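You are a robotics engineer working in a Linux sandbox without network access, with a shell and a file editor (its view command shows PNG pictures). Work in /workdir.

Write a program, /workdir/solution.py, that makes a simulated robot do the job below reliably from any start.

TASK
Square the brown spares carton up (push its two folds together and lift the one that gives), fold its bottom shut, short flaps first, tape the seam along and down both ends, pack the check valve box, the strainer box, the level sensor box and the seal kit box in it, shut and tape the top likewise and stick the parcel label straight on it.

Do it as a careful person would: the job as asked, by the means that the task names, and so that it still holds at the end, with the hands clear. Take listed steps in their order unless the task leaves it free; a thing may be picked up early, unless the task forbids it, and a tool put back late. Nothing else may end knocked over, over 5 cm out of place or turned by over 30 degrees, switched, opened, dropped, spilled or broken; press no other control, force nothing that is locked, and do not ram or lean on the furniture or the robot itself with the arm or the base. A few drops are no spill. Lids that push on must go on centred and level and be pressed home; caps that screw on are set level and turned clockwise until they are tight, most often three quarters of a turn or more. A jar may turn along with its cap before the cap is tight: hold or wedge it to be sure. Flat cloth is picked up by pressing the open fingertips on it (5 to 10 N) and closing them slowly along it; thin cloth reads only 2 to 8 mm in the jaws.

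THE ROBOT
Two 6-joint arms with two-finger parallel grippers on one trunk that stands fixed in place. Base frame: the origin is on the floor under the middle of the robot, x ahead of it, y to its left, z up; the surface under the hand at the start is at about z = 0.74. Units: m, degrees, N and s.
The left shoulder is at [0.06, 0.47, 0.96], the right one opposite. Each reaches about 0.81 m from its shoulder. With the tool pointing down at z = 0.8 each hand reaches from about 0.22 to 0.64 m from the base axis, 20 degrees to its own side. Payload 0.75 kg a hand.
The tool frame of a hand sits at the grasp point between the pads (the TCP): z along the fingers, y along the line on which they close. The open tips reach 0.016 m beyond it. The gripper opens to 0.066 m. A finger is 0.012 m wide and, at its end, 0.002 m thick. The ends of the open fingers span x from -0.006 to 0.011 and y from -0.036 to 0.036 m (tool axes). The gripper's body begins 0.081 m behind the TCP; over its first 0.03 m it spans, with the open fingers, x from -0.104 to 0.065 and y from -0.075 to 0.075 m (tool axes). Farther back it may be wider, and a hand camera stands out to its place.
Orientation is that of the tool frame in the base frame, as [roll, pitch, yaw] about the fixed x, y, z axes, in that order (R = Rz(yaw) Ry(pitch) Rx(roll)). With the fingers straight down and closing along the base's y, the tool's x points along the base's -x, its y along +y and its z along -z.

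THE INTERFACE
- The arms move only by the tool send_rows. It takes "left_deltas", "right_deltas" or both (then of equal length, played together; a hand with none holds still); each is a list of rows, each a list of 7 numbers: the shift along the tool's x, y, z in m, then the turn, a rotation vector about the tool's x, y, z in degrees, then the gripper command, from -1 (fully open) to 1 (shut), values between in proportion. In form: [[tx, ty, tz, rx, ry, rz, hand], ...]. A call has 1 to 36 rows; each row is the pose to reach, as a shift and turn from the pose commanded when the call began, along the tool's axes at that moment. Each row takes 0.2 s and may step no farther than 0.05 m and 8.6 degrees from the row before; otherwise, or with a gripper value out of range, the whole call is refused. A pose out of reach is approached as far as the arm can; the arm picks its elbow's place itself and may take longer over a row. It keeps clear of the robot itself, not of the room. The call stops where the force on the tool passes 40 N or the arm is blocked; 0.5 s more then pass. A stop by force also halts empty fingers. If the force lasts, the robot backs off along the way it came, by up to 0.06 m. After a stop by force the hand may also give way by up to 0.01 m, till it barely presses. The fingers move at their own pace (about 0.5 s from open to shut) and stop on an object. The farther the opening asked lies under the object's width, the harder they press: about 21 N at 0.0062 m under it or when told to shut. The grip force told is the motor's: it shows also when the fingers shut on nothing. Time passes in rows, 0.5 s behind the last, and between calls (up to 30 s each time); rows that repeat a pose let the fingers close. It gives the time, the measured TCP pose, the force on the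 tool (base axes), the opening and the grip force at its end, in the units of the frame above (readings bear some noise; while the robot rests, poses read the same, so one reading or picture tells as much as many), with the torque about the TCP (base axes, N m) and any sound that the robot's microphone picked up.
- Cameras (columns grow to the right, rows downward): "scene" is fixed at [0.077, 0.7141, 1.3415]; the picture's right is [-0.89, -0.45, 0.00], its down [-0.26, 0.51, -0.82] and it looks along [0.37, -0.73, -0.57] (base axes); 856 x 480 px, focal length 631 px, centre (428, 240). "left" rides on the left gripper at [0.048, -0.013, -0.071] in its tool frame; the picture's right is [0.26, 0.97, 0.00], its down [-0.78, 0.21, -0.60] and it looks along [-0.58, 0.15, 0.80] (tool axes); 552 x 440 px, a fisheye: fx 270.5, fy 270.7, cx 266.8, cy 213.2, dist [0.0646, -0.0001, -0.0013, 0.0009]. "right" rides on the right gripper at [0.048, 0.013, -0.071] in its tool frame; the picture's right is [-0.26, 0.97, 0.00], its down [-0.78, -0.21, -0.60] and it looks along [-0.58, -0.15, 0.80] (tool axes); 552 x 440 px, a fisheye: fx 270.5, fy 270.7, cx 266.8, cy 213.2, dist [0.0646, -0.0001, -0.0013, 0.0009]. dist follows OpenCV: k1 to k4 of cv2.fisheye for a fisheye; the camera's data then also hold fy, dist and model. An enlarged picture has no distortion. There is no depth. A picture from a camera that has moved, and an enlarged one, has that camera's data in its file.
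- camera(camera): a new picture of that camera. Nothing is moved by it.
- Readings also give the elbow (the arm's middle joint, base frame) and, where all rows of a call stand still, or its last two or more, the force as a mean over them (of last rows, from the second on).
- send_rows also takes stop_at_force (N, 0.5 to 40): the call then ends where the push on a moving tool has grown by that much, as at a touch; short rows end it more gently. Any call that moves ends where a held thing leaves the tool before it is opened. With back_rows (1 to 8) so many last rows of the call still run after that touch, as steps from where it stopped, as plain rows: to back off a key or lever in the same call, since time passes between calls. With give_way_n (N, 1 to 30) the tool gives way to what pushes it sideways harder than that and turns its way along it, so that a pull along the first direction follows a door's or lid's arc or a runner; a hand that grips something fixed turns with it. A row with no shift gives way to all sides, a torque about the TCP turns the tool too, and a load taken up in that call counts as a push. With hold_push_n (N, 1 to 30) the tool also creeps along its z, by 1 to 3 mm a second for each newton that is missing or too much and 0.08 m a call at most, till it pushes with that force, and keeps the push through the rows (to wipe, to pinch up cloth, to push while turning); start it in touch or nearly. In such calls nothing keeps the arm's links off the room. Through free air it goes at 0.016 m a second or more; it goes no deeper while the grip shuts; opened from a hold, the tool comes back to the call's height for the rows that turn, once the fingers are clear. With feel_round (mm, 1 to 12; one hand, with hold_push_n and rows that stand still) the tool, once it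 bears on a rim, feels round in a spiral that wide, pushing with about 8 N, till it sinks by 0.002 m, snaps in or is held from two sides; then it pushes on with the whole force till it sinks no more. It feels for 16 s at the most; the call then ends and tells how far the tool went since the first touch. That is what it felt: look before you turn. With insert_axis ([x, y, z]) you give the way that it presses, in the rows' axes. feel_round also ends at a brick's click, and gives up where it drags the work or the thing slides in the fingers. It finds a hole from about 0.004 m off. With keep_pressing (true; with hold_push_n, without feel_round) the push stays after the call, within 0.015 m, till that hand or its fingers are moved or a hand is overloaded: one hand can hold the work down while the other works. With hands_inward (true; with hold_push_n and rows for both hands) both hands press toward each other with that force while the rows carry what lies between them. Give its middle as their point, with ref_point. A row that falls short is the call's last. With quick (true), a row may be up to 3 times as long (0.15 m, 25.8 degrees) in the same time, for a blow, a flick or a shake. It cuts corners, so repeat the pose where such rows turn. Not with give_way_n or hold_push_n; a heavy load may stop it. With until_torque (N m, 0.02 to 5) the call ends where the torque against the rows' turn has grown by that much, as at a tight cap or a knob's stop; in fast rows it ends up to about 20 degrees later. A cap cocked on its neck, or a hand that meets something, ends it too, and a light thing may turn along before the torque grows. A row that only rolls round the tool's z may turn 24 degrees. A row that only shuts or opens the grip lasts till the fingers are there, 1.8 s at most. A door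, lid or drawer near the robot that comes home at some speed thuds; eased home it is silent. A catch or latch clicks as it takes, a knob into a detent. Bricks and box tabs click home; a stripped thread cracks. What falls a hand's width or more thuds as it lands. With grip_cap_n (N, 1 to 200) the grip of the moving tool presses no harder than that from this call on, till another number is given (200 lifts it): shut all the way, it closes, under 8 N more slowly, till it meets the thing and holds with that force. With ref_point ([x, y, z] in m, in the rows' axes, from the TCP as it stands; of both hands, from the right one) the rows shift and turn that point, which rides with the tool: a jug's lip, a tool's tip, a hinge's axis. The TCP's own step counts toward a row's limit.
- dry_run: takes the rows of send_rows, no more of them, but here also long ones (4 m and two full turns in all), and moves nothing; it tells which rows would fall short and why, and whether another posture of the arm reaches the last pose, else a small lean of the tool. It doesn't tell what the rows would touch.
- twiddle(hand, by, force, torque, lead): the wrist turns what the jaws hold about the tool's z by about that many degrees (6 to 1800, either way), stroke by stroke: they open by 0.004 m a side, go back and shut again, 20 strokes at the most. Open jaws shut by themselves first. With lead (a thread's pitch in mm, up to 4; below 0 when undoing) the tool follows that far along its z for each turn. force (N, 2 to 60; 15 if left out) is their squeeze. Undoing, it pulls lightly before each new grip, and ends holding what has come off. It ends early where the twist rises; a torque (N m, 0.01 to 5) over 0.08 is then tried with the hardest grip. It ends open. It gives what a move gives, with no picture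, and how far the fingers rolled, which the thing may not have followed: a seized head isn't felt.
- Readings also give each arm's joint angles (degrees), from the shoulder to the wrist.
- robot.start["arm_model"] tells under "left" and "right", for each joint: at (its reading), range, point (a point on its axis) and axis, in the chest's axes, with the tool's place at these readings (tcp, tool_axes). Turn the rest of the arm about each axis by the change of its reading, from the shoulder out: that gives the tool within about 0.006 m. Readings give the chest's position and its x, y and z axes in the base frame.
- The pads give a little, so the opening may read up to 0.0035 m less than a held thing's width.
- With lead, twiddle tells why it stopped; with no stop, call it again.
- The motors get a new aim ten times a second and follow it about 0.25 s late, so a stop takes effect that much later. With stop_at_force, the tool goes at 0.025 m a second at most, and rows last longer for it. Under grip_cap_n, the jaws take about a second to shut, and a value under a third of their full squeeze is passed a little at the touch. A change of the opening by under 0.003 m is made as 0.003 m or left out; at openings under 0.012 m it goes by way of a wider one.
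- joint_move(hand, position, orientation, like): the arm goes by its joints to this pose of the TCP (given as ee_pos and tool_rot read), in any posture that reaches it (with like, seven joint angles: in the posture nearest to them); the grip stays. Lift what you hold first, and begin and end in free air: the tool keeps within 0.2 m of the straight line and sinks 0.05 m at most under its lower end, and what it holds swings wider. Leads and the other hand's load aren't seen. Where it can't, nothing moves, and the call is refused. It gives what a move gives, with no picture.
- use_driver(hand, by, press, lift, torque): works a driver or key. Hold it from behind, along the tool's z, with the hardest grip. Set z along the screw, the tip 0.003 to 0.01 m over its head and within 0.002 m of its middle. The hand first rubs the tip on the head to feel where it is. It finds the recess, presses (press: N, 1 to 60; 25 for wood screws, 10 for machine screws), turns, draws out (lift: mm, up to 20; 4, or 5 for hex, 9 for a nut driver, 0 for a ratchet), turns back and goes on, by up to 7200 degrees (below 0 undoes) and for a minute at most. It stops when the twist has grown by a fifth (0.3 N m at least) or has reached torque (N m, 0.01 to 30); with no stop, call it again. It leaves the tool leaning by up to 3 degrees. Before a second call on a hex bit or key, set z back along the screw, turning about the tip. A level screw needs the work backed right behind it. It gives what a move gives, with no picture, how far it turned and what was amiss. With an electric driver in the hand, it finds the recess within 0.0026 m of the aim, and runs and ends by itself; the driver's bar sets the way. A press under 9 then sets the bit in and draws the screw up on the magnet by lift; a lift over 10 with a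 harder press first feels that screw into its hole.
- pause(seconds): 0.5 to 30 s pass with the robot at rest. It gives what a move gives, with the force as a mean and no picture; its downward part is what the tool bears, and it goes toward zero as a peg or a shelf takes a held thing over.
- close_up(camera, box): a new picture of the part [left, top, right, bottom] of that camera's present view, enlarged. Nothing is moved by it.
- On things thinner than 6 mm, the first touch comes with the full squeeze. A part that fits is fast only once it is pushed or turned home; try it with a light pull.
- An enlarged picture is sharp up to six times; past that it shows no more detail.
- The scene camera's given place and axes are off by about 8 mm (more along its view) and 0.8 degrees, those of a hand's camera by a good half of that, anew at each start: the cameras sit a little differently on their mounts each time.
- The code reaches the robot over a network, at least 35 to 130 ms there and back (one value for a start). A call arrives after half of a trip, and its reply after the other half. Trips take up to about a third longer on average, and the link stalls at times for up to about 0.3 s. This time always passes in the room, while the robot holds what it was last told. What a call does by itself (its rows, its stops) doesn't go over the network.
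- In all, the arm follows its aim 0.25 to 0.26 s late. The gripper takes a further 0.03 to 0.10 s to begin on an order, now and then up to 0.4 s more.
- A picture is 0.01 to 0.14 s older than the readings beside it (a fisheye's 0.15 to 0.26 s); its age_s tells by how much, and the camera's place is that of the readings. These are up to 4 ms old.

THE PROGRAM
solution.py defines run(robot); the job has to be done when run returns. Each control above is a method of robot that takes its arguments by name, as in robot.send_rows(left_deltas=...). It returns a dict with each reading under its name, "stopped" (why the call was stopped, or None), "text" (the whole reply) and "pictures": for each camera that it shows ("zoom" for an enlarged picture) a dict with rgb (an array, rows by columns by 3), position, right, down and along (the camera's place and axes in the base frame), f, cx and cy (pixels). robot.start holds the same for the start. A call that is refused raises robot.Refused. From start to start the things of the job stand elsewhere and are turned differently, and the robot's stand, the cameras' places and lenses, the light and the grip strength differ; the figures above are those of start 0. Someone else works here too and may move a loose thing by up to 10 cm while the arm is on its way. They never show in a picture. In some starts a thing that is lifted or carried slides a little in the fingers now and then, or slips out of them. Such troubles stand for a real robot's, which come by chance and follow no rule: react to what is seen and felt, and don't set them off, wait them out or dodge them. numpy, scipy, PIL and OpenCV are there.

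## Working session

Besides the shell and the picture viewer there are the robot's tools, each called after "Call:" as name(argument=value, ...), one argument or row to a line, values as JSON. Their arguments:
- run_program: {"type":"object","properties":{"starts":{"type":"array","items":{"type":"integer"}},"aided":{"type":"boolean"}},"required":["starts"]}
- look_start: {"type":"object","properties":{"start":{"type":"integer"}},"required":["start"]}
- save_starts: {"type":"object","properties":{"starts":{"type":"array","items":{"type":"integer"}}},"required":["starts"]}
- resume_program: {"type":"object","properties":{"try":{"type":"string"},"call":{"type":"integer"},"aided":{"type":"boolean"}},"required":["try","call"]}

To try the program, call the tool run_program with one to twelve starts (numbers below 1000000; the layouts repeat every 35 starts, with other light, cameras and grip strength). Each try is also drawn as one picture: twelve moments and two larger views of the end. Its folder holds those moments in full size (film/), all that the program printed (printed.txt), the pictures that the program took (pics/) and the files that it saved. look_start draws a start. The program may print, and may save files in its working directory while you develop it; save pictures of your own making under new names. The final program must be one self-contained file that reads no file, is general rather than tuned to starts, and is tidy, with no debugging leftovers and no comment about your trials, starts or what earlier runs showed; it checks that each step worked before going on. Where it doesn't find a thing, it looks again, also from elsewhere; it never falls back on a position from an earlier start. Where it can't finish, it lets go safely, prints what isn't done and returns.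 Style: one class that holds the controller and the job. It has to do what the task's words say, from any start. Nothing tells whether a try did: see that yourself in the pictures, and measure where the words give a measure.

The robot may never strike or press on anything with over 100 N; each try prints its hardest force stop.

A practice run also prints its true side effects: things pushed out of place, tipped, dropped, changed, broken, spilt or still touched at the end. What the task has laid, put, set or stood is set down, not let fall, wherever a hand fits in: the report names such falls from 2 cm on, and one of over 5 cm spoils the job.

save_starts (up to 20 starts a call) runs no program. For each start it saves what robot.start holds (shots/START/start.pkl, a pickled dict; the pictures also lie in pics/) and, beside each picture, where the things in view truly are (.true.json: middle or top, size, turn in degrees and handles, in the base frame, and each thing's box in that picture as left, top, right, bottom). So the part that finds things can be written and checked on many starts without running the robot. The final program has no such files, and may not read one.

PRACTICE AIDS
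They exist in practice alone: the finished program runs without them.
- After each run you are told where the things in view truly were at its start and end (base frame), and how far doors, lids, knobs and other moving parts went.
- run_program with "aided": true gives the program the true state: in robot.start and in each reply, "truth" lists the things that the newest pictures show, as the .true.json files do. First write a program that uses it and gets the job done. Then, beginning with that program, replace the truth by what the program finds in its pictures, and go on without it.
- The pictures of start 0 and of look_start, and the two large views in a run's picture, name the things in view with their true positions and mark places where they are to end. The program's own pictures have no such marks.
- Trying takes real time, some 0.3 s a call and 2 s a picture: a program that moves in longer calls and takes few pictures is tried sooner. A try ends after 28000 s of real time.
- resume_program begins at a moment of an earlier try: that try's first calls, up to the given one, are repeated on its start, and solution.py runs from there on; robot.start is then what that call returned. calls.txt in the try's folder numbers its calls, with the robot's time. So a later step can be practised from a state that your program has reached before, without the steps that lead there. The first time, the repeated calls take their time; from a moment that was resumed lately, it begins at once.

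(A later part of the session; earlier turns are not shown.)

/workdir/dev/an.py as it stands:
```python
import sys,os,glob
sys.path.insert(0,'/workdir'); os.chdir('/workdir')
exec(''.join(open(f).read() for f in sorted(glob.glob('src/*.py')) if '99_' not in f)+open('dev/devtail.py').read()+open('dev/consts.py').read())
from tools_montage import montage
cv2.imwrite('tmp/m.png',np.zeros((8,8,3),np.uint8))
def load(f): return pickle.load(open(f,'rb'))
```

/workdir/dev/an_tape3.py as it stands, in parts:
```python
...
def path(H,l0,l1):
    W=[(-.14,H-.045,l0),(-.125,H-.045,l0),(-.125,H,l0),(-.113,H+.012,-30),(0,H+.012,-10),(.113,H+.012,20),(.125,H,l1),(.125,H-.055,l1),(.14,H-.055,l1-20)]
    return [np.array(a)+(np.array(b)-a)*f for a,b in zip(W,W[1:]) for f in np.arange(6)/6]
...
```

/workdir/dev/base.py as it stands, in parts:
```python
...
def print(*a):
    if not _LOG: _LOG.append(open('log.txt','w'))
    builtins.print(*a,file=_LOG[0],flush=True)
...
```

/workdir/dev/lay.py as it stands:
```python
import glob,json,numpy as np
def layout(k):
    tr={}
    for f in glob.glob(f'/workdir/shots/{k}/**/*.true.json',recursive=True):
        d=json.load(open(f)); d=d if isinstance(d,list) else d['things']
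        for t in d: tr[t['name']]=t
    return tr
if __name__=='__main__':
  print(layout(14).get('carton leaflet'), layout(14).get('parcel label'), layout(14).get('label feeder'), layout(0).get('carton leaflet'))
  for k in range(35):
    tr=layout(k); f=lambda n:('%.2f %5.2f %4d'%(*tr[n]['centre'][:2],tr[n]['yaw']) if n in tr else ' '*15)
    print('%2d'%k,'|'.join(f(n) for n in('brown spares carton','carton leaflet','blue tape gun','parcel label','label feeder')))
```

View /workdir/start0/pics/000_scene.png

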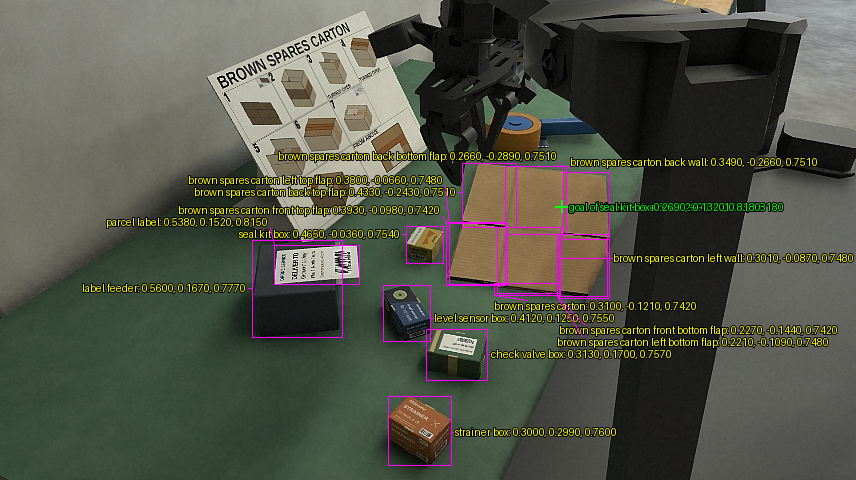

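```bash
cd /workdir && python3 dev/lay.py | cut -c1-900; python3 - <<'E'
import sys; sys.path.insert(0,'dev')
from lay import *
for n,t in layout(14).items(): print({k:v for k,v in t.items() if k not in('box',)})
E
cat dev/plot_lay.py; ./lg2 038_start14 | tail -40
```

```text
None {'name': 'parcel label', 'centre': [0.577, 0.062, 0.815], 'size': [0.076, 0.114, 0.0], 'yaw': -93.0, 'tilt': 0, 'foot_top_z': [0.814, 0.816], 'box': [193, 203, 260, 269]} {'name': 'label feeder', 'centre': [0.603, 0.061, 0.777], 'size': [0.12, 0.118, 0.075], 'yaw': -93.0, 'tilt': 0, 'foot_top_z': [0.74, 0.815], 'box': [180, 190, 268, 281]} None
 0 0.31 -0.12  -75|               |               |0.54  0.15  -55|0.56  0.17  -55
 1 0.39 -0.07  -65|               |               |0.61  0.19 -100|0.64  0.18 -100
 2 0.38 -0.16  -68|               |               |0.62  0.18 -127|0.64  0.17 -127
 3 0.39 -0.03  -62|               |               |0.60  0.28  -66|               
 4 0.51 -0.11 -111|               |               |0.58  0.23  -81|0.60  0.23  -81
 5 0.41 -0.10  -58|               |               |0.48  0.32 -114|0.51  0.30 -114
 6 0.38 -0.12  -56|               |               |0.57  0.24  -97|0.60  0.23  -97
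 7 0.41 -0.07  -73|               |               |0.61  0.12  -96|0.63  0.12  -96
 8 0.45 -0.10 -105|               |               |0.57  0.11  -54|0.59  0.13  -54
 9 0.38 -0.14 -101|               |               |0.61  0.14  -94|               
10 0.41 -0.16  -87|               |               |0.59  0.13 -111|               
11 0.36 -0.05  -79|               |               |0.60  0.18  -97|               
12 0.45 -0.04  -82|               |               |0.60  0.22  -84|0.62  0.22  -84
13                |               |               |0.61  0.11 -127|0.63  0.10 -127
14 0.42 -0.18  -88|               |               |0.58  0.06  -93|0.60  0.06  -93
15                |               |               |0.61  0.10  -80|               
16 0.37 -0.12  -96|               |               |0.59  0.09  -88|               
17 0.44 -0.15  -96|               |               |0.64  0.14  -99|0.66  0.14  -99
18 0.33 -0.20  -90|               |               |0.45  0.06 -117|0.48  0.05 -117
19 0.51 -0.12  -90|               |               |0.66  0.13  -90|0.69  0.13  -90
20 0.39 -0.10  -65|               |               |0.60  0.18  -98|0.63  0.17  -98
21 0.49 -0.06  -91|               |               |0.56  0.18  -90|0.59  0.18  -90
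22 0.44 -0.17  -89|               |               |0.64  0.13  -85|               
23 0.41 -0.04  -64|               |               |0.64  0.23  -75|0.66  0.24  -75
24 0.41 -0.08  -89|               |               |0.63  0.12  -89|               
25 0.37 -0.15  -75|               |               |0.60  0.10  -94|               
26 0.37 -0.13  -71|               |               |0.59  0.20  -91|               
27 0.45 -0.12 -105|               |               |0.52  0.12  -89|0.54  0.12  -89
28 0.38 -0.12  -66|               |               |0.57  0.14  -74|               
29 0.46 -0.07  -69|               |               |0.62  0.23  -91|0.65  0.23  -91
30 0.46 -0.03  -90|               |               |0.61  0.23  -90|0.64  0.23  -90
31 0.41 -0.17  -90|               |               |0.56  0.08  -90|               
32                |               |               |0.54  0.10  -92|0.56  0.10  -92
33 0.40 -0.14  -99|               |               |0.50  0.12  -58|0.52  0.13  -58
34 0.47 -0.07 -101|               |               |0.63  0.19  -89|0.65  0.19  -89
{'name': 'brown spares carton', 'centre': [0.417, -0.181, 0.742], 'size': [0.22, 0.096, 0.004], 'yaw': -88.0, 'tilt': 0, 'foot_top_z': [0.74, 0.743]}
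{'name': 'check valve box', 'centre': [0.47, 0.027, 0.757], 'size': [0.07, 0.045, 0.035], 'yaw': -165.0, 'tilt': 0, 'foot_top_z': [0.74, 0.775]}
{'name': 'brown spares carton inside', 'top': [0.375, -0.183, 0.818], 'size': [0.208, 0.138], 'yaw': -88.0}
{'name': 'strainer box', 'centre': [0.405, 0.126, 0.76], 'size': [0.06, 0.04, 0.04], 'yaw': 55.0, 'tilt': 0, 'foot_top_z': [0.74, 0.78]}
{'name': 'level sensor box', 'centre': [0.302, 0.059, 0.755], 'size': [0.08, 0.04, 0.03], 'yaw': 96.0, 'tilt': 0, 'foot_top_z': [0.74, 0.77]}
{'name': 'seal kit box', 'centre': [0.488, 0.253, 0.754], 'size': [0.055, 0.045, 0.028], 'yaw': 151.0, 'tilt': 0, 'foot_top_z': [0.74, 0.768]}
{'name': 'parcel label', 'centre': [0.577, 0.062, 0.815], 'size': [0.076, 0.114, 0.0], 'yaw': -93.0, 'tilt': 0, 'foot_top_z': [0.814, 0.816]}
{'name': 'brown spares carton left bottom flap', 'centre': [0.333, -0.149, 0.748], 'handles': [[0.304, -0.174, 0.749]], 'moves': 'turns', 'axis': [0.04, -1.0, 0.03], 'pivot': [0.371, -0.148, 0.748], 'now': 0.0, 'shut_open': [90.0, 0.0]}
{'name': 'brown spares carton left wall', 'centre': [0.415, -0.146, 0.748], 'moves': 'turns', 'axis': [-1.0, -0.04, 0.0], 'pivot': [0.418, -0.221, 0.749], 'now': 2.0, 'shut_open': [90.0, 0.0]}
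{'name': 'brown spares carton front bottom flap', 'centre': [0.33, -0.185, 0.742], 'handles': [[0.299, -0.15, 0.742]], 'moves': 'turns', 'axis': [-0.04, 1.0, 0.0], 'pivot': [0.368, -0.183, 0.742], 'now': 0.0, 'shut_open': [90.0, 0.0]}
{'name': 'brown spares carton left top flap', 'centre': [0.498, -0.143, 0.748], 'handles': [[0.527, -0.142, 0.748]], 'moves': 'turns', 'axis': [-0.04, 1.0, -0.03], 'pivot': [0.46, -0.145, 0.748], 'now': 0.0, 'shut_open': [90.0, 0.0]}
{'name': 'brown spares carton front top flap', 'centre': [0.503, -0.178, 0.742], 'handles': [[0.533, -0.177, 0.742]], 'moves': 'turns', 'axis': [0.04, -1.0, 0.0], 'pivot': [0.465, -0.18, 0.742], 'now': 0.0, 'shut_open': [90.0, 0.0]}
{'name': 'brown spares carton back bottom flap', 'centre': [0.336, -0.334, 0.751], 'handles': [[0.307, -0.371, 0.751]], 'moves': 'turns', 'axis': [0.04, -1.0, 0.0], 'pivot': [0.374, -0.333, 0.751], 'now': 0.0, 'shut_open': [90.0, 0.0]}
{'name': 'brown spares carton back wall', 'centre': [0.422, -0.331, 0.751], 'moves': 'turns', 'axis': [-1.0, -0.04, 0.0], 'pivot': [0.426, -0.441, 0.749], 'now': 178.0, 'shut_open': [90.0, 0.0]}
{'name': 'brown spares carton back top flap', 'centre': [0.508, -0.328, 0.751], 'handles': [[0.538, -0.327, 0.751]], 'moves': 'turns', 'axis': [-0.04, 1.0, 0.0], 'pivot': [0.47, -0.329, 0.751], 'now': 0.0, 'shut_open': [90.0, 0.0]}
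{'name': 'label feeder', 'centre': [0.603, 0.061, 0.777], 'size': [0.12, 0.118, 0.075], 'yaw': -93.0, 'tilt': 0, 'foot_top_z': [0.74, 0.815]}
exec(open('/workdir/dev/an.py').read())
import json
def things(k):
    out={}
    for f in glob.glob(f'shots/{k}/**/*.true.json',recursive=True):
        d=json.load(open(f)); d=d if isinstance(d,list) else d.get('things',d)
        for t in d: out[t['name']]=t
    return out
if __name__=='__main__':
    S=260; ims=[]
    for k in range(35):
        im=np.full((int(.8*S),int(1.3*S),3),255,np.uint8); P=lambda p:(int((.55-p[1])*S),int((.9-p[0])*S))
        def rect(c,yaw,x0,x1,y0,y1,col): cv2.polylines(im,[np.array([P(p) for p in carry(pose(c,rz(yaw)),[(x0,y0,0),(x1,y0,0),(x1,y1,0),(x0,y1,0)])])],True,col,1,cv2.LINE_AA)
        cv2.line(im,P((.18,.6)),P((.18,-.8)),(180,180,180)); cv2.line(im,P((0,0)),P((1,0)),(220,220,220)); cv2.line(im,P((.4,.6)),P((.4,-.8)),(220,220,220))
        for n,t in things(k).items():
            if n=='brown spares carton': rect(t['centre'],t['yaw'],-.11,.26,-.1235,.1235,(0,90,180))
            elif 'carton' in n and 'leaf' not in n: pass
            else:
                s=t.get('size'); col=(200,0,0) if 'gun' in n else (0,140,0) if 'box' in n else (0,0,0)
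                if s: rect(t['centre'],t['yaw'],-s[0]/2,s[0]/2,-s[1]/2,s[1]/2,col)
        cv2.putText(im,str(k),(4,16),0,.5,(0,0,255)); cv2.rectangle(im,(0,0),im.shape[1::-1],(0,0,0)); ims.append(im)
    ims.append(ims[0]*0); cv2.imwrite('tmp/m.png',np.vstack([np.hstack(ims[i:i+6]) for i in range(0,36,6)]))
[[ 0.2756 -0.9613 0. 0.3902]
 [ 0.9613 0.2756 0. -0.1134]
 [ 0. 0. 1. 0.74 ]
 [ 0. 0. 0. 1. ]]
[[-0.6428 -0.766 0. 0.4323]
 [ 0.766 -0.6428 0. -0.154 ]
 [ 0. 0. 1. 0.74 ]
 [ 0. 0. 0. 1. ]]
[170] shut r p=[ 0.455 -0.614 0.765] e=[1 1 0] a=[-0.1 -0.4 0.3] F=[-5 1 6] o=0.0217
hang roller [-0.061 0.003 0.23 ] [-2.4 0.5 -0.2]
[178] corner l p=[ 0.434 -0.051 0.929] e=[-1 0 1] a=[-0.3 0.2 0.2] F=[10 -9 17] o=0.0
== mark gun call 178 t 341.5 wall 54
SOUND 180 rip
l-46 roller [-123. 3. 124.] lean -42.8 side -2.0 yaw -3.2 e [ 4. -2. -7.] [('heard', 'rip')]
back roller [-122. 4. 119.] lean -42.5 side -3.0 yaw -4.4 e [ 5. -2. -3.] [('heard', 'rip')]
back roller [-123. 2. 106.] lean -42.2 side -3.0 yaw -4.3 e [ 6. -2. 0.] [('heard', 'rip')]
up roller [-119. 6. 157.] lean -42.8 side -1.9 yaw -4.3 e [ 6. -3. -9.] []
corner roller [-120. 7. 172.] lean -2.5 side 1.9 yaw 0.1 e [ 1. 1. -12.] []
SOUND 190 snap
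end roller [112. 76. 193.] lean 25.1 side 22.1 yaw 9.1 e [ 2. 2. -12.] [('heard', 'snap')]
== mark end call 192 t 369.6 wall 80
over roller [128. 73. 189.] lean 59.7 side 12.0 yaw 21.1 e [-8. -3. -3.] []
l60 roller [122. 72. 188.] lean 62.0 side 12.0 yaw 20.8 e [-9. -4. 2.] []
l64 roller [119. 73. 189.] lean 67.3 side 10.0 yaw 22.8 e [-12. -5. 6.] []
l68 roller [120. 77. 189.] lean 73.3 side 10.0 yaw 24.0 e [-11. -4. 6.] []
l72 roller [123. 80. 187.] lean 78.5 side 9.0 yaw 26.1 e [-11. -6. 6.] []
l76 roller [125. 85. 187.] lean 85.3 side 8.0 yaw 27.9 e [-10. -5. 4.] []
down roller [127. 94. 189.] lean 93.1 side 10.0 yaw 31.0 e [-10. -5. 8.] []
cut roller [152. 128. 170.] lean 33.6 side 37.0 yaw 23.1 e [-6. -2. 5.] []
[213] final r p=[ 0.549 -0.278 1.19 ] e=[ 0 0 -2] a=[-0.3 0.1 0. ] F=[-13 -1 -12] o=0.0217
final roller [-0.108 0.103 0.3 ] [ 0.9 32.4 -0.9]
== mark done call 214 t 405.1 wall 111
```

```bash
cd /workdir && timeout 100 python3 dev/plot_lay.py && ls runs && grep -l "tape gun" shots/*/pics/*.true.json shots/*/*.true.json 2>/dev/null | head -40
```

```text
003_start10
004_start10
005_start2
006_start2
007_start10
008_start14
008_start22
008_start30
009_start14
009_start22
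010_start14
010_start22
011_start14
011_start22
012_start14
013_start14
014_start14
015_start14
015_start22
015_start30
016_start14
016_start22
016_start30
017_start14
018_start14
019_start14
019_start22
020_start14
021_start14
022_start14
023_start14
024_start14
025_start14
026_start14
027_start14
028_start14
029_start14
030_start14
031_start14
032_start14
033_start14
034_start14
035_start14
036_start14
037_start14
038_start14
```

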